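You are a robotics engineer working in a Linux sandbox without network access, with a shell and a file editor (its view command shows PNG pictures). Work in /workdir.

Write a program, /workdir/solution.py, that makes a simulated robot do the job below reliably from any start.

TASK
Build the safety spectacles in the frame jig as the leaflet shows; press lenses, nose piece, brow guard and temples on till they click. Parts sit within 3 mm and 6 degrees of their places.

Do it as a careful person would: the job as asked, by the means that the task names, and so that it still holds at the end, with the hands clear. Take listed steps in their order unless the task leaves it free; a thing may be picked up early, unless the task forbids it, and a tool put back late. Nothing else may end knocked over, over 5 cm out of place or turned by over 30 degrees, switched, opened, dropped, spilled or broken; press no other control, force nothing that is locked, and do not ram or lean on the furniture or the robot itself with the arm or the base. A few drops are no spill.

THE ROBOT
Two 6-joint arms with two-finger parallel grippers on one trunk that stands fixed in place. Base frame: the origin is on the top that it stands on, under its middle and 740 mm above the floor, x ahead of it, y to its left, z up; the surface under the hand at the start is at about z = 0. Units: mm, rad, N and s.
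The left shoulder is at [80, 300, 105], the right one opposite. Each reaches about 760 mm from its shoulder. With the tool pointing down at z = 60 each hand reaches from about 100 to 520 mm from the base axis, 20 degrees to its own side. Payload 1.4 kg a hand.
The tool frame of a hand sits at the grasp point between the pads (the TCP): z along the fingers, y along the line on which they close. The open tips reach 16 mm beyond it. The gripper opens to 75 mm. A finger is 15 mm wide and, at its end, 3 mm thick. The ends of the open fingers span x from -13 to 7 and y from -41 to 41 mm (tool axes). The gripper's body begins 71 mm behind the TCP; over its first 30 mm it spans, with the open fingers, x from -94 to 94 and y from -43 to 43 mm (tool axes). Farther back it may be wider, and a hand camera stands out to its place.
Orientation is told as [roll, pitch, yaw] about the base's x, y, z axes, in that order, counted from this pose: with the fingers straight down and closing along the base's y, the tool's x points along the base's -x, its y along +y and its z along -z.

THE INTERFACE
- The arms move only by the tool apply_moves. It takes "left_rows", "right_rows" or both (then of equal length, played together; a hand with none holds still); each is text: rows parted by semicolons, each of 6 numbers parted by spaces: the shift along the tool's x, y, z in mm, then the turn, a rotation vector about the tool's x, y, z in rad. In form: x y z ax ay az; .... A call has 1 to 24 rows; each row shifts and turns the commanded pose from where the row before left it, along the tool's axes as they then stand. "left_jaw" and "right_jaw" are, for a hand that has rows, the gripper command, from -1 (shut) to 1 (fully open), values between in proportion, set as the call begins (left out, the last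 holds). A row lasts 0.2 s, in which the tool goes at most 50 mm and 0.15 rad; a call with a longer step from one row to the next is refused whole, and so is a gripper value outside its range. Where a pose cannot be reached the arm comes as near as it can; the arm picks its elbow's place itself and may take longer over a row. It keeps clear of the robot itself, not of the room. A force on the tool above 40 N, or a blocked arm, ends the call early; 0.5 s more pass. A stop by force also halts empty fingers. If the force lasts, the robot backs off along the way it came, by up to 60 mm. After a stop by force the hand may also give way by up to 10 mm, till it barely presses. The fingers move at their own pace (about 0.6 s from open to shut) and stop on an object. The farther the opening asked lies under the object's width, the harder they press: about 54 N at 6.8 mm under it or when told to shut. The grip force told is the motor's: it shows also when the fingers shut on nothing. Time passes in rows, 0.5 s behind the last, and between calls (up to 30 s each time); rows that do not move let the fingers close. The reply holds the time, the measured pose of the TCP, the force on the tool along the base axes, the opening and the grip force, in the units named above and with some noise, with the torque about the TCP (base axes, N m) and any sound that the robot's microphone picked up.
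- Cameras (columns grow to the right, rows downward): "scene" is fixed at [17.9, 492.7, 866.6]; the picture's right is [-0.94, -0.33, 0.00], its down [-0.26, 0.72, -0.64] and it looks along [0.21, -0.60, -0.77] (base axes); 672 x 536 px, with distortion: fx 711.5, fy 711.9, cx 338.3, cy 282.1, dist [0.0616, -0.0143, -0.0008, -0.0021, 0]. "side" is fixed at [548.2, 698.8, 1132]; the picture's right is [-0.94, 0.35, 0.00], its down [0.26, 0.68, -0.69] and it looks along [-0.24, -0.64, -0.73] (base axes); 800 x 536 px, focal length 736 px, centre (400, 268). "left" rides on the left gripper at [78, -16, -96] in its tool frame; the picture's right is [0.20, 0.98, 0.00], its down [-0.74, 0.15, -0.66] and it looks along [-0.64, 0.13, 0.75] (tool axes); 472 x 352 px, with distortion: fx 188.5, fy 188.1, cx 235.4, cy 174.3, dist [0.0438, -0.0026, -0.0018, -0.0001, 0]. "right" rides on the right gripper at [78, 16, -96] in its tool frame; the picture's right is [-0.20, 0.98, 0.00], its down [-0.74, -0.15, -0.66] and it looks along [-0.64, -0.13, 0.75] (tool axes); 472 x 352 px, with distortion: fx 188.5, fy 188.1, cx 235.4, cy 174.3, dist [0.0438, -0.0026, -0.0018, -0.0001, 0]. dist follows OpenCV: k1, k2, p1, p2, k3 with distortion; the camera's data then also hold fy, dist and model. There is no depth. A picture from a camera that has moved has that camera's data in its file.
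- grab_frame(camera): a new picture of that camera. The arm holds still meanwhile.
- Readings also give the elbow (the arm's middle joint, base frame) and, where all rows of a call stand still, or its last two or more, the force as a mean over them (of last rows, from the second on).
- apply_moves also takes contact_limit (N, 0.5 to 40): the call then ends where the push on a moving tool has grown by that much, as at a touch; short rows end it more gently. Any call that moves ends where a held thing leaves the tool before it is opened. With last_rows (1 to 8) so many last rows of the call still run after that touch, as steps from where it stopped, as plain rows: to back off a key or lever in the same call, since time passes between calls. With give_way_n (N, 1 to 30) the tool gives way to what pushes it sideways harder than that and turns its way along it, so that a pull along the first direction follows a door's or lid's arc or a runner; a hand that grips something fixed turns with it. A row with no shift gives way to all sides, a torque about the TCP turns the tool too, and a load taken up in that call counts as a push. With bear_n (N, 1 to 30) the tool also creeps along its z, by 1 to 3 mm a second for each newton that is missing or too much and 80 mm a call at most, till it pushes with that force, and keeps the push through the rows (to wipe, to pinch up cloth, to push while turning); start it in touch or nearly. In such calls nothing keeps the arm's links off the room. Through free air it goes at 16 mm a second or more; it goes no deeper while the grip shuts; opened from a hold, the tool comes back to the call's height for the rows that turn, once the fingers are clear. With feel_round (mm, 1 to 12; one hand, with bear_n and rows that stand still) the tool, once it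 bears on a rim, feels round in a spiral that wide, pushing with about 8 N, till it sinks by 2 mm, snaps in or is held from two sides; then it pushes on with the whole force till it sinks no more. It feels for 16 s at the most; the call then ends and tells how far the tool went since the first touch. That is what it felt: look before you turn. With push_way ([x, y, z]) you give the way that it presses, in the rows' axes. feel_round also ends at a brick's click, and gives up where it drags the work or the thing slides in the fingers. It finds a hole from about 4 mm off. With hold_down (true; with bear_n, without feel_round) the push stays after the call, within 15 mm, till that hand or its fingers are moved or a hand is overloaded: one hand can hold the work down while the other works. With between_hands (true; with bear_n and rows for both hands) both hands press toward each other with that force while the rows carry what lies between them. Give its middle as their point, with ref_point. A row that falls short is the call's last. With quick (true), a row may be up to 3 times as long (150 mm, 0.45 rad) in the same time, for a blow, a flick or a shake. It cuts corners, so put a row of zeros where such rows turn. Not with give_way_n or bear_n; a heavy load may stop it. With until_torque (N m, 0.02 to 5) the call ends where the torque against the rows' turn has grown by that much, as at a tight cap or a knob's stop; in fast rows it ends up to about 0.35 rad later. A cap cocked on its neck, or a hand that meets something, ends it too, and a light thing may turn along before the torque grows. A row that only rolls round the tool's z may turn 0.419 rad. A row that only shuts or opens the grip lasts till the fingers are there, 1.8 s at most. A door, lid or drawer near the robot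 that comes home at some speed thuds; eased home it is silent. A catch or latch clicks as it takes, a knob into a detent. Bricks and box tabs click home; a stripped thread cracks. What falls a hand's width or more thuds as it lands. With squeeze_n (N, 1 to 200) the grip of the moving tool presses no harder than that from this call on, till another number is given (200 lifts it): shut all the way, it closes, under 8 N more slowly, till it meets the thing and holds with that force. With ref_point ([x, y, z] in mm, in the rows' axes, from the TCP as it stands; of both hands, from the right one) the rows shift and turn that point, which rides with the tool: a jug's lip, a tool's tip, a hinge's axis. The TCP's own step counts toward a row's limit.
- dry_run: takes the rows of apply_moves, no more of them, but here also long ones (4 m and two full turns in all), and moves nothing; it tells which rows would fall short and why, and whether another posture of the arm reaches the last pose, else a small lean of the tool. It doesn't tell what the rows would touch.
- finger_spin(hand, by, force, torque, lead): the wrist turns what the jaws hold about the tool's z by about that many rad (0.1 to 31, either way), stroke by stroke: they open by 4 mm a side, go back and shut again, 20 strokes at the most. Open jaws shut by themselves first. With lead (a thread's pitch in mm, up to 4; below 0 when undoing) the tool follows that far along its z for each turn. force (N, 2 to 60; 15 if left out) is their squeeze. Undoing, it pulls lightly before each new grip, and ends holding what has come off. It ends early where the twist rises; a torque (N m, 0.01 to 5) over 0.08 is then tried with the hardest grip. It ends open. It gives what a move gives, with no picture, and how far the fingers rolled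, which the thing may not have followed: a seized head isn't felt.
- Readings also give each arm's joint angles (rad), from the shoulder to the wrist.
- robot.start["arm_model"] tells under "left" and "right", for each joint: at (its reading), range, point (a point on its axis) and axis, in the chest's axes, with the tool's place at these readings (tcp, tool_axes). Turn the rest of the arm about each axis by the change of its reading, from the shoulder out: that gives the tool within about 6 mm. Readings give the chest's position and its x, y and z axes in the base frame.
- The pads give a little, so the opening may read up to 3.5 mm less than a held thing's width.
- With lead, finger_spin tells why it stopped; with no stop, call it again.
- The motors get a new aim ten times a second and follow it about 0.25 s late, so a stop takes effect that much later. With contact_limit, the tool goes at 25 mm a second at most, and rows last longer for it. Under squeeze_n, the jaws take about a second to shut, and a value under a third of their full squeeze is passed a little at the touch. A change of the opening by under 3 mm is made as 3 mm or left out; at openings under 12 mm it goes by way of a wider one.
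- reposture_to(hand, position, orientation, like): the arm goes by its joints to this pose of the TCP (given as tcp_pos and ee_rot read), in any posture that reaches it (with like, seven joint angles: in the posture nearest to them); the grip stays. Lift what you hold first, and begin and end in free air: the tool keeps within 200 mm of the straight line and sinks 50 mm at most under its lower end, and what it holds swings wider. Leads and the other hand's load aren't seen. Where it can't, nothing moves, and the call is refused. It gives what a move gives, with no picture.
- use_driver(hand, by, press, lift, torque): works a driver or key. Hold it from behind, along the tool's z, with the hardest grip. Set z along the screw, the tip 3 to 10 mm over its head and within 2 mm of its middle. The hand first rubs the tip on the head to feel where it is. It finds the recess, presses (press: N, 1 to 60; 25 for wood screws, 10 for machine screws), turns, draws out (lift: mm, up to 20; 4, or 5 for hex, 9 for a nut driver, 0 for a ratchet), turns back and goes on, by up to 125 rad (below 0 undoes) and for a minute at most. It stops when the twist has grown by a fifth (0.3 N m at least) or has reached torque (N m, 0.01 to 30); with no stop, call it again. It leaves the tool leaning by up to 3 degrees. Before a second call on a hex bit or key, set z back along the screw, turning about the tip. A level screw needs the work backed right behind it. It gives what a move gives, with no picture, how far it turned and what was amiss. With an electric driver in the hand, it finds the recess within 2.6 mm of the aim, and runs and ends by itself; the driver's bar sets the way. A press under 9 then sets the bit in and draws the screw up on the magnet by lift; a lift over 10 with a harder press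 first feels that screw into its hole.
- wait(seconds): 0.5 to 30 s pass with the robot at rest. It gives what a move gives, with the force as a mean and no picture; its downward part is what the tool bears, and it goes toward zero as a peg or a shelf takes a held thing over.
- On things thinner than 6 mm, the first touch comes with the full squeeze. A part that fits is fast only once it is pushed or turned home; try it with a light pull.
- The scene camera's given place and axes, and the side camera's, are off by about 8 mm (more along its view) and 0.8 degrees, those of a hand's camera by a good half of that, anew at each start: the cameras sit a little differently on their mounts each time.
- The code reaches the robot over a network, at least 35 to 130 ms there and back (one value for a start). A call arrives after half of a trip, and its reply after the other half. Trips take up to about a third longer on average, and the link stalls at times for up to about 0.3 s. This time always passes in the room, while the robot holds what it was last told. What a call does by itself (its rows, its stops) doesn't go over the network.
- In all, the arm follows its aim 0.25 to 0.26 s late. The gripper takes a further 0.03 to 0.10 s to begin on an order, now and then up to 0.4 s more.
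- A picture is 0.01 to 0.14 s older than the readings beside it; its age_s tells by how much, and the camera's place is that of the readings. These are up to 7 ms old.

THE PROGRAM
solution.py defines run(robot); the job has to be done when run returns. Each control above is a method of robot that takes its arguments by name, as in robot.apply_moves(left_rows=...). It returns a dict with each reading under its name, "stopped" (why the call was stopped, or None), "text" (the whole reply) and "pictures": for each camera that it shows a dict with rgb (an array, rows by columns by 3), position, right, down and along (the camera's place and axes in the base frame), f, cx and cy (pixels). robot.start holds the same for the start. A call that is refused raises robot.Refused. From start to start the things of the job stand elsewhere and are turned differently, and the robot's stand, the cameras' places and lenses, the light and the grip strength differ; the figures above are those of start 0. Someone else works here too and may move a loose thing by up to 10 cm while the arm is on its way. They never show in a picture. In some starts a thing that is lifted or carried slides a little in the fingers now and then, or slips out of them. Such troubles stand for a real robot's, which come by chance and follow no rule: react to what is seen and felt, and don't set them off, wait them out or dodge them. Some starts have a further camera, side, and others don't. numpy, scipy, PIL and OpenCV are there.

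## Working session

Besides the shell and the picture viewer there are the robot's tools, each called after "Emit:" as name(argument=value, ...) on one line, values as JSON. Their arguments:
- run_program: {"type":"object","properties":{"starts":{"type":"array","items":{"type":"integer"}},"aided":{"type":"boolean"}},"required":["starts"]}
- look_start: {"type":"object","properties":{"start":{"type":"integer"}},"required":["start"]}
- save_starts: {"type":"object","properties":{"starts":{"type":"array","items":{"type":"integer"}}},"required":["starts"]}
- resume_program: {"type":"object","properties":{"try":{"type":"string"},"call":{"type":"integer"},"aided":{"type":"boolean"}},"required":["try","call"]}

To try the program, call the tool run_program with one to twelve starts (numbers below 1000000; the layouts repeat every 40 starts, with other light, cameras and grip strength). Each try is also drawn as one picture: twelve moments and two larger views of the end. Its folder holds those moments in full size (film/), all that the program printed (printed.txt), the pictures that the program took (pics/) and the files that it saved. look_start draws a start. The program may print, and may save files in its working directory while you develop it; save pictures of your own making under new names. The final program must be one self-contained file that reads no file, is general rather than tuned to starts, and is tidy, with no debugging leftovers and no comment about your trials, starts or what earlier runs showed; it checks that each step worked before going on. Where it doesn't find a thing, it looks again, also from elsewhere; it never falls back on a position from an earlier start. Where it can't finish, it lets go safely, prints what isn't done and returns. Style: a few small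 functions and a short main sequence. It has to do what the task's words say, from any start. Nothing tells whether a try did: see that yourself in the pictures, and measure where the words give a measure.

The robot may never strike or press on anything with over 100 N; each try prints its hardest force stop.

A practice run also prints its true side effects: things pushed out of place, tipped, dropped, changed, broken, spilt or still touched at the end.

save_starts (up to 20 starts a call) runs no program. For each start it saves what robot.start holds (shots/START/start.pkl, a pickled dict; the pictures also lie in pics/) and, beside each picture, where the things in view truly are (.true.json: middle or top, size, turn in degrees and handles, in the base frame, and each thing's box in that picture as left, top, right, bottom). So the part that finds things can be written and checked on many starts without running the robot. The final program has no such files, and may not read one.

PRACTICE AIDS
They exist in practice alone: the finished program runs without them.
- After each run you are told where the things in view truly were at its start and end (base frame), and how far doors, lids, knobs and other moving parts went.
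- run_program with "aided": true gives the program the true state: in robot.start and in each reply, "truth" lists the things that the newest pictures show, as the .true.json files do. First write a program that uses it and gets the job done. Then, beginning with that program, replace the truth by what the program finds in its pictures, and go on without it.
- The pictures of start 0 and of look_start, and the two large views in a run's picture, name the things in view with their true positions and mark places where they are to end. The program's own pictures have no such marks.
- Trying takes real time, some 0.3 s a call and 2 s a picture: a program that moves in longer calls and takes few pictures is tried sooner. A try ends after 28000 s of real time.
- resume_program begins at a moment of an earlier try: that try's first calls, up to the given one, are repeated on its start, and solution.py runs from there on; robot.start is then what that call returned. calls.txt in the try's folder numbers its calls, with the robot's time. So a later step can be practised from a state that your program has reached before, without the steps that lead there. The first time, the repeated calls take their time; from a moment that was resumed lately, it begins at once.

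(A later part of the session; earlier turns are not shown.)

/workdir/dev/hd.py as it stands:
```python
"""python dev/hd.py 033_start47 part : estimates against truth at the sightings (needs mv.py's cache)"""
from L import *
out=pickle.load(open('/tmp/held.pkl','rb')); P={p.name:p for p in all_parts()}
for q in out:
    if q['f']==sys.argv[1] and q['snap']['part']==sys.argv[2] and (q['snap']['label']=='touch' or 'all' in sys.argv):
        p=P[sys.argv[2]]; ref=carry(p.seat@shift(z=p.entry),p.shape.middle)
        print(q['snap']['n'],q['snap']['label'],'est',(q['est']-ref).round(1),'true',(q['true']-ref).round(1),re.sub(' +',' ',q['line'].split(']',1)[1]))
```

```bash
cd /workdir; cat src/d_arm.py; cat dev/ed.py
```

```text
# ---------------------------------------------------------------- arms

JOINTS = [0, 1, 3, 4, 5, 6]
SHOULDER, WRIST = np.eye(6)[1], np.array([0, 0, 0, 1, 1, 1])
GAIN = np.array([80, 80, 80, 10, 10, 10]) * 1e3  # N mm for each rad that a joint is off its aim
DRAG = np.array([5, 6, 14, 13, 12, 12]) * 1e-3  # rad by which friction keeps an unloaded joint behind its aim
WRIST_BALLS = np.array([(80, 0, -104, 30), (77, 0, -131, 38), (0, 0, -112, 46), (0, 0, -145, 38),
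                        (0, 42, -85, 22), (0, -42, -85, 22)], float)
LINK_RADIUS = 38
TIPS = shift(1.4, 0, 16)
FLEX = 0.6  # mm by which the arm gives, unseen by its joints, in a light touch


def lowest_tip(tool):
    """Where the shut fingertips meet a level face."""
    return TIPS @ shift(x=-5.5 * np.clip(tool[2, 0] / 0.1, -1, 1))


def hand_balls(opening):
    """Centres and radii of balls that cover the wrist, the fingers and the palm."""
    loops = [a + (b - a) * t for solid in finger_solids(opening) for a, b in solid for t in (0, 1 / 3, 2 / 3, 0.99)]
    fingers = [np.linspace(loop[k], loop[k + 1], int(np.ptp(loop[:, 0]) ** 0.5) + 1) for loop in loops for k in (0, 2)]
    palm = [*product(np.linspace(-92, 40, 12), np.linspace(-1, 1, 7), [-71]), *product([-88], np.linspace(-1, 1, 9), [-62])]
    points = np.vstack(fingers + [(x, y * (26 + opening / 2 if x < 10 else 43), z) for x, y, z in palm])
    return np.vstack([WRIST_BALLS[:, :3], points]), np.r_[WRIST_BALLS[:, 3], 0.06 * (16 - points[:, 2])]


class Arm:
    """One arm. Its joint angles are the true ones as far as they are known: the readings plus bias."""

    def __init__(self, robot, side):
        self.robot, self.side, self.reply = robot, side, robot.start
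        model, chest = robot.start["arm_model"][side], np.array(robot.start["chest position"])
        self.zero, self.limits, self.pivots, axes = (np.array(model[key], float)[JOINTS]
                                                     for key in ("at", "range", "point", "axis"))
        self.pivots, self.axes = self.pivots + chest, axes / norm(axes, axis=1)[:, None]
        self.home = pose(Rotation.from_matrix(np.array(model["tool_axes"]).T).as_matrix(), model["tcp"] + chest)
        self.bias, self.base = np.zeros(6), np.eye(4)
        self.lags = {way: np.zeros(6) for way in (-1, 0, 1)}  # how far joints rest off their aim, by the way they came
        self.eye = inv(self.reading()) @ camera_pose(robot.start["pictures"][side])  # the camera's pose on the tool
        self.aim, self.synced = self.reading(), False  # the pose last sent, and whether the robot still aims at it
        self.other = None
        self.seen = []  # joint readings, and the frame's pose before the camera at them
        self.load = self.grip = self.held = None  # the part in the fingers, the grip meant, and its pose in the tool
        self.clicks = 0  # how often the present part was heard to snap in, less how often it popped out

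    def move_base(self, move):
        """Takes on an error of the base's pose."""
        self.pivots, self.axes = carry(move, self.pivots), self.axes @ move[:3, :3].T
        self.home, self.aim, self.base = move @ self.home, move @ self.aim, move @ self.base

    def chain(self, angles):
        """Tool poses, joint pivots and joint axes for rows of joint angles."""
        angles = np.atleast_2d(angles)
        links, pivots, axes = np.tile(np.eye(4), (len(angles), 1, 1)), [], []
        for change, pivot, axis in zip((angles - self.zero).T, self.pivots, self.axes):
            pivots.append(links[:, :3, :3] @ pivot + links[:, :3, 3])
            axes.append(links[:, :3, :3] @ axis)
            step = np.tile(np.eye(4), (len(angles), 1, 1))
            step[:, :3, :3] = Rotation.from_rotvec(change[:, None] * axis).as_matrix()
            step[:, :3, 3] = pivot - step[:, :3, :3] @ pivot
            links = links @ step
        return links @ self.home, np.stack(pivots, 1), np.stack(axes, 1)

    def tool(self, angles=None):
        return self.chain(self.angles() if angles is None else angles)[0][0]

    def rates(self, angles, point):
        """How a point that rides with the tool shifts and turns with each joint."""
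        _, pivots, axes = self.chain(angles)
        return np.c_[np.cross(axes[0], point - pivots[0]), axes[0]].T

    def solve(self, tools, seed=None):
        """Joint angles for tool poses, and how far they stay from their limits (negative: out of reach)."""
        tools = np.reshape(tools, (-1, 4, 4))
        angles = np.tile([0, 0.45, 1.4, 1.2, 1.57, 0] if seed is None else seed, (len(tools), 1))
        if seed is None:
            bearing = np.arctan2(*(tools[:, :2, 3] - 150 * tools[:, :2, 2] - self.pivots[0, :2]).T[::-1])
            angles[:, 0] = bearing * self.axes[0, 2]
            angles[:, 5] = (bearing - np.arctan2(-tools[:, 0, 1], tools[:, 1, 1])) * self.axes[0, 2]
        for _ in range(30):
            now, pivots, axes = self.chain(angles)
            miss = gap(tools, now) * [1, 1, 1, 200, 200, 200]
            if np.abs(miss).max() < 1e-3:
                break
            rates = np.concatenate([np.cross(axes, now[:, None, :3, 3] - pivots), 200 * axes], 2)
            step = np.linalg.solve(rates @ rates.transpose(0, 2, 1) + np.eye(6), rates @ miss[..., None])[..., 0]
            angles += step / np.maximum(1, np.abs(step).max(1) / 0.4)[:, None]
        angles[:, 5] = (angles[:, 5] + np.pi) % (2 * np.pi) - np.pi
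        room = np.minimum(angles - self.bias - self.limits[:, 0], self.limits[:, 1] - angles + self.bias).min(1)
        room = np.minimum(room, np.minimum(2.7 - angles[:, 2], 1.3 - np.abs(angles[:, 4] - np.pi / 2)))
        return angles, np.where(norm(miss, axis=1) < 0.5, room, -1)

    def reach(self, tool):
        (angles,), (spare,) = self.solve(tool)
        if spare < 0:
            raise NoWay(f"out of the {self.side} arm's reach")
        return angles

    def reading(self):
        axes = Rotation.from_euler("xyz", self.reply[self.side + "_ee_rot"]).as_matrix()
        return self.base @ pose(axes, self.reply[self.side + "_tcp_pos"]) @ DOWN

    def angles(self):
        return self.solve(self.reading(), np.array(self.reply[self.side + "_joint angles"])[JOINTS])[0][0] + self.bias

    def opening(self):
        return self.reply[self.side + "_gripper_width"]

    def pinches(self):
        return self.reply[self.side + "_gripper_force"] > 3 and self.opening() > 0.4

    def body(self, angles, opening, loaded=True):
        """Centres and radii of balls that cover the links, the hand and its load."""
        tools, pivots, axes = self.chain(angles)
        forearm = pivots[:, 3] - pivots[:, 2]
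        pivots = np.insert(pivots, 3, pivots[:, 2] - 0.27 * np.cross(axes[:, 2], forearm), 1)  # the forearm is cranked
        points, radii = hand_balls(opening)
        load = carry(self.held, self.load.shape.points[::12]) if self.load and loaded else np.zeros((0, 3))
        links = np.stack([pivots[:, k] + (pivots[:, k + 1] - pivots[:, k]) * t for k, count in enumerate((1, 5, 1, 6, 2))
                          for t in np.arange(count) / count], 1)
        return (np.hstack([links, carry(tools, np.vstack([points, load]))]),
                np.r_[np.full(15, LINK_RADIUS), radii, np.zeros(len(load))])

    def drag(self, angles):
        """How far friction keeps each joint behind its aim. The shoulder's grows as the arm reaches out."""
        return DRAG + SHOULDER * 3.5e-5 * norm((self.chain(angles)[1][0, 4] - self.pivots[0])[:2])

    def play(self, angles, opening=None, **options):
        """Sends the aim through rows of joint angles."""
        if opening is not None:
            options[self.side + "_jaw"] = float(np.clip(opening / 37.5 - 1, -1, 1))
        if not self.synced:
            self.resync()
        rows = []
        for aim in self.chain(np.array(angles) - self.bias + self.lags[0])[0]:
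            step = gap(inv(self.aim) @ aim, np.eye(4))
            count = int(max(norm(step[:3]) / 48, norm(step[3:]) / 0.145)) + 1
            back = Rotation.from_rotvec(np.outer(np.arange(count), -step[3:] / count))
            rows += [" ".join(f"{value:.5f}" for value in np.r_[moved, step[3:]] / count)
                     for moved in back.apply(step[:3])]
            self.aim = aim
        for first in range(0, len(rows), 24):
            problem = self.send(**{self.side + "_rows": "; ".join(rows[first:first + 24])}, **options)
            if problem:
                self.resync()
                raise Trouble(f"{self.side} arm: {problem}")

    def send(self, **arguments):
        """Makes one call and tells what went wrong in it, if anything."""
        try:
            self.reply = self.other.reply = self.robot.apply_moves(**arguments)
        except self.robot.Refused as refusal:
            return str(refusal)
        stopped = self.listen(self.reply)["stopped"] or ""
        if self.load and ("left the tool" in stopped or self.opening() < 0.3 * self.grip.width):
            part, self.load = self.load, None
            part.place, part.last_at, part.lost = None, (self.tool() @ TIPS)[:3, 3] * [1, 1, 0], True
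            return f"the {part.name} has slipped out"
        return stopped or ("out of reach" if "out of reach" in self.reply["text"] else None)

    def listen(self, reply):
        heard = str(reply.get("heard"))
        self.clicks += heard.count("snap") - heard.count("pop")
        if reply.get("heard"): print("   heard", self.robot.n, heard)  #D
        return reply

    def resync(self):
        """Sets the robot's aim to the present pose, so that it is known. That shifts the other arm's aim too."""
        self.aim, self.synced, self.other.synced = self.reading(), True, False
        position, orientation, like = (self.reply[f"{self.side}_{key}"] for key in ("tcp_pos", "ee_rot", "joint angles"))
        with suppress(self.robot.Refused):
            self.reply = self.listen(self.robot.reposture_to(hand=self.side, position=position,
                                                             orientation=orientation, like=like))

    def between(self, start, goal, pace):
        """Joint angles on the way from start to goal, so many mm apart."""
        probe = self.chain(np.linspace(start, goal, 9))[0]
        steps = gap(probe[1:], probe[:-1])
        length = 8 * max(norm(steps[:, :3], axis=1).max(), 250 * norm(steps[:, 3:], axis=1).max())
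        return list(np.linspace(start, goal, int(length / pace) + 2)[1:])

    def ways_out(self, angles):
        """Joint angles at which the tool is drawn back or lifted from where it is at these."""
        tool = self.tool(angles)
        steps = product((30, 60, 100), (UP, -tool[:3, 2], 0.6 * (UP - tool[:3, 2]), 0.7 * (tool[:3, 0] - tool[:3, 2])))
        ends, spare = self.solve([shift(*length * way) @ tool for length, way in steps], angles)
        return ends[spare > 0.03]

    def within_limits(self, angles):
        return np.clip(angles, *(self.limits.T + self.bias + [[0.035], [-0.035]]))

    def glide(self, tool, pace=8):
        """Moves the tool on a straight line, aiming past the joints' friction."""
        start = self.angles()
        here = self.tool(start)
        step = gap(tool, here)
        count = int(max(norm(step[:3]), 200 * norm(step[3:])) / pace) + 1
        way, spare = self.solve([twist(here, step * t) for t in np.linspace(0, 1, count + 1)[1:]], start)
        if spare.min() < -0.25:
            raise NoWay(f"out of the {self.side} arm's reach")
        way = self.within_limits(way)
        way += self.drag(way[-1]) * np.clip((way[-1] - start) / 0.004, -1, 1)
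        self.play([*way, way[-1]])

    def rise(self, height, pace=8):
        self.glide(shift(z=height) @ self.tool(), pace)

    def jaws(self, opening, squeeze=200):
        """Opens or shuts the fingers and waits till they rest. The squeeze is not raised on what they let go."""
        self.play([self.angles()] * 4, opening, **{} if self.pinches() else {"squeeze_n": squeeze})
        for _ in range(5):
            before = self.opening()
            if abs(before - opening) < 1:
                break
            self.play([self.angles()] * 2)
            if abs(self.opening() - before) < 0.3:
                break

    def landing(self, angles, rider, level):
        """The joint angles after the shoulder alone has taken a pose that rides with the tool to a level."""
        for _ in range(3):
            point = (self.tool(angles) @ rider)[:3, 3]
            angles = angles + SHOULDER * (level - point[2]) / self.rates(angles, point)[2, 1]
        return angles

    def nudge(self, goal, joints=1, clear=UP):
        """Sets some joints finely. They stick, so each takes a run-up, from the clear side, and its lag is learnt."""
        drag = self.drag(goal)
        ways = joints * np.where(clear @ self.rates(goal, (self.tool(goal) @ TIPS)[:3, 3])[:3] > 50, -1, 1)
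        back = goal - ways * (1.7 * drag + 0.007)
        ahead = goal + ways * drag + sum(self.lags[way] * (ways == way) for way in (-1, 1))
        self.play([back, back, ahead, ahead])
        miss = np.clip(goal - self.angles(), -0.006, 0.006)
        for way, lags in self.lags.items():
            self.lags[way] = np.clip(lags + 0.2 * miss * ((ways == way) | (way == 0)), -0.008, 0.008)

    def hover(self, tool, rider, height):
        """The joint angles from which the shoulder alone, sinking the rider by that height, takes the tool to a pose."""
        return self.landing(self.reach(tool), rider, (tool @ rider)[2, 3] + height)

    def line_up(self, rider, goal, within, clear=UP):
        """Sets the wrist so that a landing takes the rider to within so many mm of the goal."""
        rest = self.angles()
        for attempt in range(6):
            landing = self.landing(self.angles(), rider, goal[2, 3])
            place = self.tool(landing) @ rider
            rates = self.rates(landing, place[:3, 3])
            rates = (rates - np.outer(rates[:, 1], rates[2] / rates[2, 1]))[[0, 1, 5], 3:]
            change = np.r_[0, 0, 0, np.linalg.solve(rates, gap(goal, place)[[0, 1, 5]])]
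            joints = WRIST * (np.abs(change) > within * (1 + attempt / 4) / np.array([1, 1, 1, 240, 190, 35]))
            if not attempt: miss = gap(goal, place)[[0, 1, 5]] * [1, 1, 57.3]  #D
            if not joints.any():
                break
            self.nudge(np.where(WRIST, self.angles() + joints * np.clip(change, -0.04, 0.04), rest), joints, clear)
        print("     line", self.robot.n, attempt, miss, gap(goal, place)[[0, 1, 5]] * [1, 1, 57.3], (self.lags[0] * 1e3).round(), (self.lags[1] * 1e3).round())  #D

    def level(self, rider):
        return (self.tool() @ rider)[2, 3]

    def land(self, rider, level):
        """Takes the rider to a level by the shoulder alone, while friction holds the other joints."""
        start = self.angles()
        goal = self.landing(start, rider, level)
        drag = SHOULDER * self.drag(goal) * np.sign(goal - start)
        self.play([angles + drag for angles in self.between(start, goal, 2) + [goal]])

    def settle(self, rider, level):
        """Lands the rider at a level, and again from above if it has come to rest far from it. Tells how far it is."""
        for attempt in range(3):
            if attempt:
                self.land(rider, level + 8)
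            self.land(rider, level)
            print("     settle", self.robot.n, round(self.level(rider) - level, 2))  #D
            if abs(self.level(rider) - level) < 2:
                break
        return self.level(rider) - level

    def feel(self, rider, high, low):
        """Lands the rider at ever lower levels. Tells whether something has held it up."""
        start = self.angles()
        step = -0.008 * self.rates(start, (self.tool() @ rider)[:3, 3])[2, 1]
        self.land(rider, high)
        for level in np.arange(high - step, low - 2 * step, -step):
            before = self.level(rider)
            self.play([self.landing(start, rider, level) + SHOULDER * self.drag(start)] * 2)
            print("      feel", self.robot.n, round(before, 2), round(level, 1), round(self.level(rider), 2), self.reply[self.side + "_wrist_force"])  #D
            if self.level(rider) > max(level + 1.4 * step, before - 0.4 * step):
                return True
            if self.level(rider) < low:
                break
        return False

    def push(self, start, rider, force):
        """Bears straight down with about that force on a rider that is held up at these joint angles."""
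        strain = SHOULDER * self.drag(start) - force * self.rates(start, (self.tool(start) @ rider)[:3, 3])[2] / GAIN
        self.play([start + strain * share for share in (0.8, 0.9, 1, 1)])

    def look(self):
        picture = self.listen(self.robot.grab_frame(camera=self.side))["pictures"][self.side]
        return View(picture, self.tool() @ self.eye)
import glob
def find(f,a):
    fs=[f] if '/' in f else ['/workdir/src/'+f+'.py']+sorted(glob.glob('/workdir/src/*.py'))
    for f in fs:
        if a in open(f).read(): return f
    print('NOT FOUND:',a[:90])
def sub(f,a,b,c=1):
    f=find(f,a)
    if not f: return
    s=open(f).read()
    if c and s.count(a)>1: return print('MANY:',a[:90])
    open(f,'w').write(s.replace(a,b))
def between(f,a,b,new):
    """replace from marker a up to (not including) marker b; b=None -> to the end"""
    f=find(f,a)
    if not f: return
    s=open(f).read(); i=s.index(a); j=len(s) if b is None else s.find(b,i+1)
    if j<0: return print('NO END:',b[:90])
    open(f,'w').write(s[:i]+new+s[j:])
```

```bash
cd /workdir; python dev/hd.py 033_start60 "right temple" | cut -c1-200 | head -40; grep -n "left shield" runs/033_start64/dbg.txt | cut -c1-220 | head -30
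```

```text
974 touch est [-1.4  0.7 -0. ] true [-2.   3.2 -0. ]  [0.92 0.17] [73 2] [-0.22 -0. ] off [-0.46 0.83 13.51 0.1 -0.83 -0.24]
987 touch est [-0.3 -1.4  0. ] true [-1.   1.2 -0. ]  [0.91 0.25] [68 3] [-0.17 0. ] off [ 0.46 -1.65 13.49 -0.26 -0.64 -0.28]
997 touch est [ 0.2 -0.6 -0. ] true [ 0.   2.2 -0. ]  [0.9 0.17] [69 2] [-0.17 0. ] off [ 0.59 -0.55 13.49 0.05 -0.36 -0.03]
1007 touch est [-0.7 -0.   0. ] true [-1.   2.2 -0. ]  [0.91 0.17] [69 2] [-0.16 0. ] off [-0.31 -0.27 13.5 -0.22 -0.29 -0.33]
1017 touch est [ 0.4  0.2 -0.1] true [ 0.   3.2 -0. ]  [0.92 0.17] [72 2] [-0.19 -0.01] off [ 0.44 0.8 13.5 0.57 -0.01 -0.01]
1028 touch est [-1.8  0.2  0. ] true [-2.   3.2 -0. ]  [0.93 0.17] [71 2] [-0.14 -0. ] off [-1.05 0.02 13.5 -0.18 -0.7 -0.37]
1038 touch est [ 1.   0.3 -0. ] true [ 1.   3.2 -0. ]  [0.91 0.17] [72 2] [-0.16 -0.01] off [ 1.01 0.33 13.5 0.04 0.01 -0.13]
1048 touch est [-0.4 -0.7  0. ] true [-1.   2.2 -0. ]  [0.88 0.17] [66 2] [-0.17 -0. ] off [-0.68 -0.97 13.5 -0.3 0.3 -0.45]
1058 touch est [-0.4  0.6  0. ] true [-1.   3.2 -0. ]  [0.9 0.25] [71 3] [-0.09 -0.01] off [ 0.42 0.58 13.5 -0.04 -0.79 -0.01]
1069 touch est [-0.6 -2.  -0.1] true [-1.   1.2 -0. ]  [0.89 0.17] [68 2] [-0.09 0. ] off [-0.25 -1.6 13.49 0.4 -0.33 -0.31]
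1081 touch est [ 0.3 -1.  -0. ] true [ 0.   2.2 -0. ]  [0.88 0.17] [69 2] [-0.11 -0.01] off [ 0.7 -0.58 13.5 0.38 -0.35 0.08]
1091 touch est [-0.4  0.7 -0. ] true [ 0.   4.2 -0. ]  [0.9 0.17] [72 2] [-0.08 -0. ] off [ 0.23 0.94 13.5 0.26 -0.58 -0.11]
1106 touch est [0.5 0.4 0. ] true [ 1.   3.2 -0. ]  [0.89 0.17] [71 2] [-0.11 -0.01] off [ 0.7 0.31 13.5 -0.12 -0.2 -0.2 ]
1117 touch est [-1. -0.  0.] true [-1.   3.2 -0. ]  [0.9 0.17] [70 2] [-0.1 -0.01] off [-1.37 -0.11 13.5 -0.06 0.38 -0.28]
1128 touch est [ 0.1 -0.1  0. ] true [ 0.   3.2 -0. ]  [0.89 0.17] [71 2] [-0.11 0. ] off [ 0.06 -0.26 13.5 -0.19 0.1 -0.26]
1138 touch est [-0.7  1.   0. ] true [-1.   4.2 -0. ]  [0.89 0.17] [71 2] [-0.09 -0.01] off [-0.97 0.71 13.5 -0.29 0.24 -0.04]
1150 touch est [0.2 1.5 0. ] true [ 0.   5.2 -0. ]  [0.9 0.17] [74 2] [-0.07 0. ] off [ 0.31 1.35 13.5 -0.1 -0.12 0.13]
1159 touch est [-1.7 -0.5 -0. ] true [-2.   2.2 -0. ]  [0.89 0.17] [70 2] [-0.06 0.01] off [-1.03 -0.57 13.49 -0.07 -0.59 -0.26]
1172 touch est [-0.3 -2.3 -0.1] true [ 0.   1.2 -0. ]  [0.89 0.17] [70 2] [-0.07 -0. ] off [ 0.11 -1.14 13.5 1.08 -0.39 -0.2 ]
1184 touch est [ 0.   0.7 -0. ] true [ 0.   4.2 -0. ]  [0.91 0.17] [73 2] [-0.05 0. ] off [ 0.54 0.7 13.5 0.01 -0.51 0.22]
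1197 touch est [-1.2  1.2  0. ] true [-1.   4.2 -0. ]  [0.88 0.17] [73 2] [-0.05 -0. ] off [-0.77 0.97 13.5 -0.27 -0.42 -0.15]
1207 touch est [ 1.2 -0.5 -0.1] true [ 1.   3.2 -0. ]  [0.89 0.17] [70 2] [-0.04 0. ] off [ 1.69 0.04 13.5 0.53 -0.46 0.07]
1222 touch est [ 0.9 -1.  -0. ] true [ 1.   2.2 -0. ]  [0.88 0.17] [69 2] [-0.04 0.01] off [ 1.56 -0.96 13.5 0.06 -0.6 -0.23]
1233 touch est [-0.6  0.1  0. ] true [-1.   3.2 -0. ]  [0.89 0.17] [70 2] [-0.02 0. ] off [-0.23 -0.15 13.5 -0.26 -0.33 -0.05]
1248 touch est [-0.6  0.3  0. ] true [-1.   3.2 -0. ]  [0.91 0.08] [72 1] [-0.03 -0. ] off [ 0.21 0.14 13.51 -0.11 -0.77 0.04]
1256 touch est [ 0.2 -0.3  0. ] true [ 0.   3.2 -0. ]  [0.9 0.08] [69 1] [-0.03 0. ] off [ 0.22 -0.55 13.5 -0.25 0. 0.08]
1265 touch est [-0.2  0.7  0. ] true [ 0.   4.2 -0. ]  [0.9 0.17] [73 2] [-0.03 0. ] off [-0.42 0.4 13.5 -0.29 0.18 -0. ]
1278 touch est [-0.7  0.5  0. ] true [-1.   3.2 -0. ]  [0.87 0.17] [69 2] [ 0.02 -0.03] off [-1.2 0.59 13.52 0.13 0.48 -0.09]
24:found 61 left shield [ 223.   -338.19   29.75] 0.95 0.033
39:locate 80 left shield 0.91/0.030/158 0.90/0.069/158 0.85/0.064/148 0.69/0.068/125 0.55/0.078/101
40:  refit 80 left shield [ 0.17  0.28 -0.68  0.25 -0.75 -0.08] 0.89 [155  14] 0.46
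41:  refit 80 left shield [ 0.25 -6.64 -0.28  0.26 -0.82  2.43] 0.89 [156  15] 0.45
42:locate 83 left shield 0.49/0.118/49 0.67/0.165/86 0.49/0.167/49 0.65/0.192/85 0.48/0.175/64
43:  refit 83 left shield [-0.17  2.28  0.46 -0.59  0.42  5.01] 0.65 [83  0] 0.01
44:  refit 83 left shield [-0.26 -2.58  0.57 -0.45  0.4  -0.39] 0.66 [87  0] 0.01
48:locate 86 left shield 0.39/0.104/51 0.55/0.159/82 0.52/0.176/66 0.54/0.190/82 0.27/0.156/36
49:  refit 86 left shield [ 0.62  1.73 -0.21 -0.38 -0.02  6.45] 0.65 [94  0] 0.01
50:  refit 86 left shield [-1.09 -4.02  0.83 -0.13  0.58 -1.11] 0.54 [78  0] 0.06
54:locate 89 left shield 0.68/0.213/107 0.66/0.238/105 0.18/0.168/29 0.02/0.221/3
55:  refit 89 left shield [-0.19  0.04  0.44  0.28  0.58  0.53] 0.64 [103  25] 0.13
56:  refit 89 left shield [-0.27 -4.13 -0.11  0.6  -0.42  1.11] 0.68 [120  31] 0.43
60:locate 92 left shield 0.79/0.038/137 0.81/0.054/140 0.79/0.080/137 0.34/0.032/56 0.47/0.069/88
61:  loose 96 left shield 2 [ 222.08 -341.73   29.17] [-0.02 -0.02  1.  ] [0.81 0.03 0.93 0.2 ] [261, 263, 262] [250, 250, 245, 244, 242, 169, 47, 31]
62:locate 99 left shield 0.96/0.012/161 0.94/0.017/160 0.53/0.053/128 0.36/0.028/62 0.40/0.054/73
63:  loose 103 left shield 2 [ 219.38 -334.68   30.06] [-0.  0.  1.] [0.93 0.34 0.   0.  ] [156, 156, 160] [162, 158, 134, 78, 77, 74, 72, 18]
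65:found 106 left shield [ 278.87 -350.32   22.3 ] 0.99 0.041
66:locate 109 left shield 0.72/0.075/124 0.64/0.063/101 0.37/0.075/39 0.24/0.072/28 0.24/0.079/26
67:  loose 112 left shield 1 [ 227.16 -354.04   13.26] [1.   0.01 0.  ] [0.74 0.51 0.41 0.51] [231, 116, 192] [230, 224, 193, 69, 28, 23, 15, 67]
68:locate 115 left shield 
70:found 119 left shield [ 219.13 -378.34    2.76] 0.75 0.054
71:locate 122 left shield 
72:locate 125 left shield 
75:found 167 left shield [363.38 -57.    20.57] 0.64 0.041
77:locate 170 left shield 
79:locate 173 left shield 0.22/0.100/48 0.07/0.093/13 0.09/0.129/18 0.02/0.117/4 0.05/0.136/10
81:  loose 176 left shield 1 [346.01 -44.86  27.66] [-0.98 -0.15  0.15] [0.18 0.28 0.25 0.36] [17, 23, 38] [47, 42, 40, 39, 39, 20, 19, 19]
84:found 190 left shield [339.79 -41.67  20.91] 0.5 0.09
86:locate 193 left shield 
```

```bash
cd /workdir; sed -n 20,72p runs/033_start64/dbg.txt | cut -c1-200; cat dev/sn.py | head -40; cat dev/hd.py
```

```text
  anchor 61 [ 15.53 -11.73  -2.09  -0.21   0.06  -0.11] 0.61 [128]
found 61 right temple [ 360.64 -297.59   68.95] 1.0 0.018
found 61 left temple [ 422.79 -277.54   69.06] 1.0 0.021
found 61 right shield [ 286.06 -321.79   29.37] 0.98 0.048
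found 61 left shield [ 223.   -338.19   29.75] 0.95 0.033
  anchor 62 [-7.28  2.21 -8.13  0.05 -0.   -0.07] 0.28 [85]
found 62 right lens [295.93 104.9   24.48] 0.89 0.078
found 62 nose piece [207.14 151.69   7.98] 0.83 0.105
found 65 brow guard [ 458.92 -149.26    2.81] 0.89 0.02
found 71 left lens [360.76  83.52  23.72] 0.47 0.073
locate 74 right temple 0.92/0.012/263 0.91/0.043/263 0.91/0.043/264 0.91/0.044/265 0.90/0.044/254
  refit 74 right temple [-2.17  0.26 -1.07 -1.05  1.06 -1.45] 0.9 [261 101] -0.08
  refit 74 right temple [-2.66 -1.61 -1.14 -1.1   1.01 -3.75] 0.91 [261  99] -0.09
locate 77 left temple 0.93/0.012/269 0.93/0.043/269 0.93/0.043/271 0.93/0.043/269 0.92/0.043/265
  refit 77 left temple [-1.44  0.35 -0.95 -0.84  0.59 -0.47] 0.9 [261  98] -0.12
  refit 77 left temple [ 0.89  0.03 -1.51 -1.    0.44 -6.98] 0.89 [262  98] -0.12
locate 80 right shield 0.95/0.023/184 0.96/0.055/183 0.96/0.066/184 0.95/0.080/182 0.91/0.071/169
  refit 80 right shield [-0.27  0.83 -1.23  0.15 -0.51 -0.06] 0.95 [182  68] -0.21
  refit 80 right shield [-2.48  1.4  -1.33  0.11 -0.5   1.33] 0.95 [183  68] -0.19
locate 80 left shield 0.91/0.030/158 0.90/0.069/158 0.85/0.064/148 0.69/0.068/125 0.55/0.078/101
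  refit 80 left shield [ 0.17  0.28 -0.68  0.25 -0.75 -0.08] 0.89 [155  14] 0.46
  refit 80 left shield [ 0.25 -6.64 -0.28  0.26 -0.82  2.43] 0.89 [156  15] 0.45
locate 83 left shield 0.49/0.118/49 0.67/0.165/86 0.49/0.167/49 0.65/0.192/85 0.48/0.175/64
  refit 83 left shield [-0.17  2.28  0.46 -0.59  0.42  5.01] 0.65 [83  0] 0.01
  refit 83 left shield [-0.26 -2.58  0.57 -0.45  0.4  -0.39] 0.66 [87  0] 0.01
locate 83 right shield 0.51/0.108/62 0.52/0.158/63 0.51/0.163/61 0.40/0.197/48 0.11/0.184/18
  refit 83 right shield [-1.86 -1.05  0.19 -1.57 -0.6   1.25] 0.39 [45 32] 0.33
  refit 83 right shield [-3.31  6.8   0.31 -0.55  0.34 -0.49] 0.56 [81  0] 0.0
locate 86 left shield 0.39/0.104/51 0.55/0.159/82 0.52/0.176/66 0.54/0.190/82 0.27/0.156/36
  refit 86 left shield [ 0.62  1.73 -0.21 -0.38 -0.02  6.45] 0.65 [94  0] 0.01
  refit 86 left shield [-1.09 -4.02  0.83 -0.13  0.58 -1.11] 0.54 [78  0] 0.06
locate 86 right shield 0.56/0.109/71 0.56/0.157/70 0.54/0.160/67 0.09/0.170/15 0.12/0.192/19
  refit 86 right shield [-0.12 -1.2  -0.05 -3.38 -0.14 -0.23] 0.54 [66 31] 0.54
  refit 86 right shield [-2.73  5.05 -0.53 -0.1  -0.22 -0.6 ] 0.56 [90  0] 0.0
locate 89 left shield 0.68/0.213/107 0.66/0.238/105 0.18/0.168/29 0.02/0.221/3
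  refit 89 left shield [-0.19  0.04  0.44  0.28  0.58  0.53] 0.64 [103  25] 0.13
  refit 89 left shield [-0.27 -4.13 -0.11  0.6  -0.42  1.11] 0.68 [120  31] 0.43
locate 89 right shield 0.09/0.178/14 0.38/0.234/63 0.24/0.209/45 0.09/0.230/14 0.09/0.242/17
  refit 89 right shield [-6.97 -2.77 -0.21  0.08  0.   -4.03] 0.16 [26  9] -0.09
  refit 89 right shield [-4.52  5.    0.3  -0.29  0.3  -1.03] 0.6 [106   0] 0.0
locate 92 left shield 0.79/0.038/137 0.81/0.054/140 0.79/0.080/137 0.34/0.032/56 0.47/0.069/88
  loose 96 left shield 2 [ 222.08 -341.73   29.17] [-0.02 -0.02  1.  ] [0.81 0.03 0.93 0.2 ] [261, 263, 262] [250, 250, 245, 244, 242, 169, 47, 31]
locate 99 left shield 0.96/0.012/161 0.94/0.017/160 0.53/0.053/128 0.36/0.028/62 0.40/0.054/73
  loose 103 left shield 2 [ 219.38 -334.68   30.06] [-0.  0.  1.] [0.93 0.34 0.   0.  ] [156, 156, 160] [162, 158, 134, 78, 77, 74, 72, 18]
  anchor 106 [ 14.13 -12.4   -0.66  -0.14   0.08  -0.13] 0.56 [118]
found 106 left shield [ 278.87 -350.32   22.3 ] 0.99 0.041
locate 109 left shield 0.72/0.075/124 0.64/0.063/101 0.37/0.075/39 0.24/0.072/28 0.24/0.079/26
  loose 112 left shield 1 [ 227.16 -354.04   13.26] [1.   0.01 0.  ] [0.74 0.51 0.41 0.51] [231, 116, 192] [230, 224, 193, 69, 28, 23, 15, 67]
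locate 115 left shield 
  anchor 119 [ 13.91 -12.54  -0.43  -0.14   0.09  -0.1 ] 0.56 [120]
found 119 left shield [ 219.13 -378.34    2.76] 0.75 0.054
locate 122 left shield 
locate 125 left shield 
"""montage of snaps: python dev/sn.py RUN START [zoom=Z] [n1 n2 ..|list]"""
from L import *
L=log(int(sys.argv[1]),int(sys.argv[2])); N=notes(L,'snap'); P={p.name:p for p in all_parts()}; ims=[]; lab=[]; A=sys.argv[3:]; z=2.5; W=380; bare='bare' in A
for a in A:
    if a.startswith('zoom='): z=float(a[5:])
if 'list' in A: print([(e['n'],e['part'],len(e['views']),e['label']) for e in N]); sys.exit()
want=[]
for a in A:
    if a[0].isdigit(): want+=list(range(int(a.split('-')[0]),int(a.split('-')[-1])+1))
for e in N:
    if e['n'] not in want: continue
    for p in e['views']:
        v=View(p,p['camera']); sh=P[e['part']].shape if e['part'] else FRAME; c=v.project(carry(e['place'],[sh.middle*[1,1,0 if e['part'] else 1]+[0,0,5]]))[0]
        M=np.array([[z,0,W/2-z*c[0]],[0,z,W/2-z*c[1]]]); im=cv2.warpAffine(p['rgb'][...,::-1],M,(W,W),flags=cv2.INTER_CUBIC); im=(255*(im/255.)**.7).astype(np.uint8)
        hid=v.mask([(finger_solids(w),T) for w,T in e['hands']]); w,T=e['hands'][0]
        for s_,pl,col,h in((sh,e['place'],(0,0,255),hid),(Shape(FRAME.solids+HINGE[1:2]+mirrored(HINGE[1:2])+JIG[2:]),e['frame'],(0,255,0),hid|v.mask([(sh.solids,e['place'])])),(Shape(finger_solids(w),spacing=3),T,(255,255,0),hid*0)):
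            for u in ([] if bare else v.outline(s_,pl,h)[1]): x,y=np.round(M@[*u,1]).astype(int); cv2.rectangle(im,(x,y),(x+1,y),col,-1)
        ims.append(im); lab.append(f"{e['n']} {e['label']}")
mont(ims,min(4,len(ims)),'v/s.png',1,lab)
"""python dev/hd.py 033_start47 part : estimates against truth at the sightings (needs mv.py's cache)"""
from L import *
out=pickle.load(open('/tmp/held.pkl','rb')); P={p.name:p for p in all_parts()}
for q in out:
    if q['f']==sys.argv[1] and q['snap']['part']==sys.argv[2] and (q['snap']['label']=='touch' or 'all' in sys.argv):
        p=P[sys.argv[2]]; ref=carry(p.seat@shift(z=p.entry),p.shape.middle)
        print(q['snap']['n'],q['snap']['label'],'est',(q['est']-ref).round(1),'true',(q['true']-ref).round(1),re.sub(' +',' ',q['line'].split(']',1)[1]))
```

```bash
cd /workdir; python dev/sn.py 33 64 zoom=2 83 86 89 96 103 >/dev/null 2>&1; python dev/sn.py 33 64 list | cut -c1-900
```

```text
[(74, 'right temple', 1, ''), (74, 'right temple', 1, ''), (77, 'left temple', 1, ''), (77, 'left temple', 1, ''), (80, 'right shield', 1, ''), (80, 'right shield', 1, ''), (80, 'left shield', 1, ''), (80, 'left shield', 1, ''), (83, 'left shield', 1, ''), (83, 'left shield', 1, ''), (83, 'right shield', 1, ''), (83, 'right shield', 1, ''), (86, 'left shield', 1, ''), (86, 'left shield', 1, ''), (86, 'right shield', 1, ''), (86, 'right shield', 1, ''), (89, 'left shield', 1, ''), (89, 'left shield', 1, ''), (89, 'right shield', 1, ''), (89, 'right shield', 1, ''), (96, 'left shield', 2, ''), (103, 'left shield', 2, ''), (112, 'left shield', 2, ''), (176, 'left shield', 2, ''), (201, 'right temple', 1, ''), (201, 'right temple', 1, ''), (204, 'left temple', 1, ''), (204, 'left temple', 1, ''), (208, 'right shield', 1, ''), (208, 'right shield',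 1, ''), (215, 'left shield', 2, ''), (229, '
```

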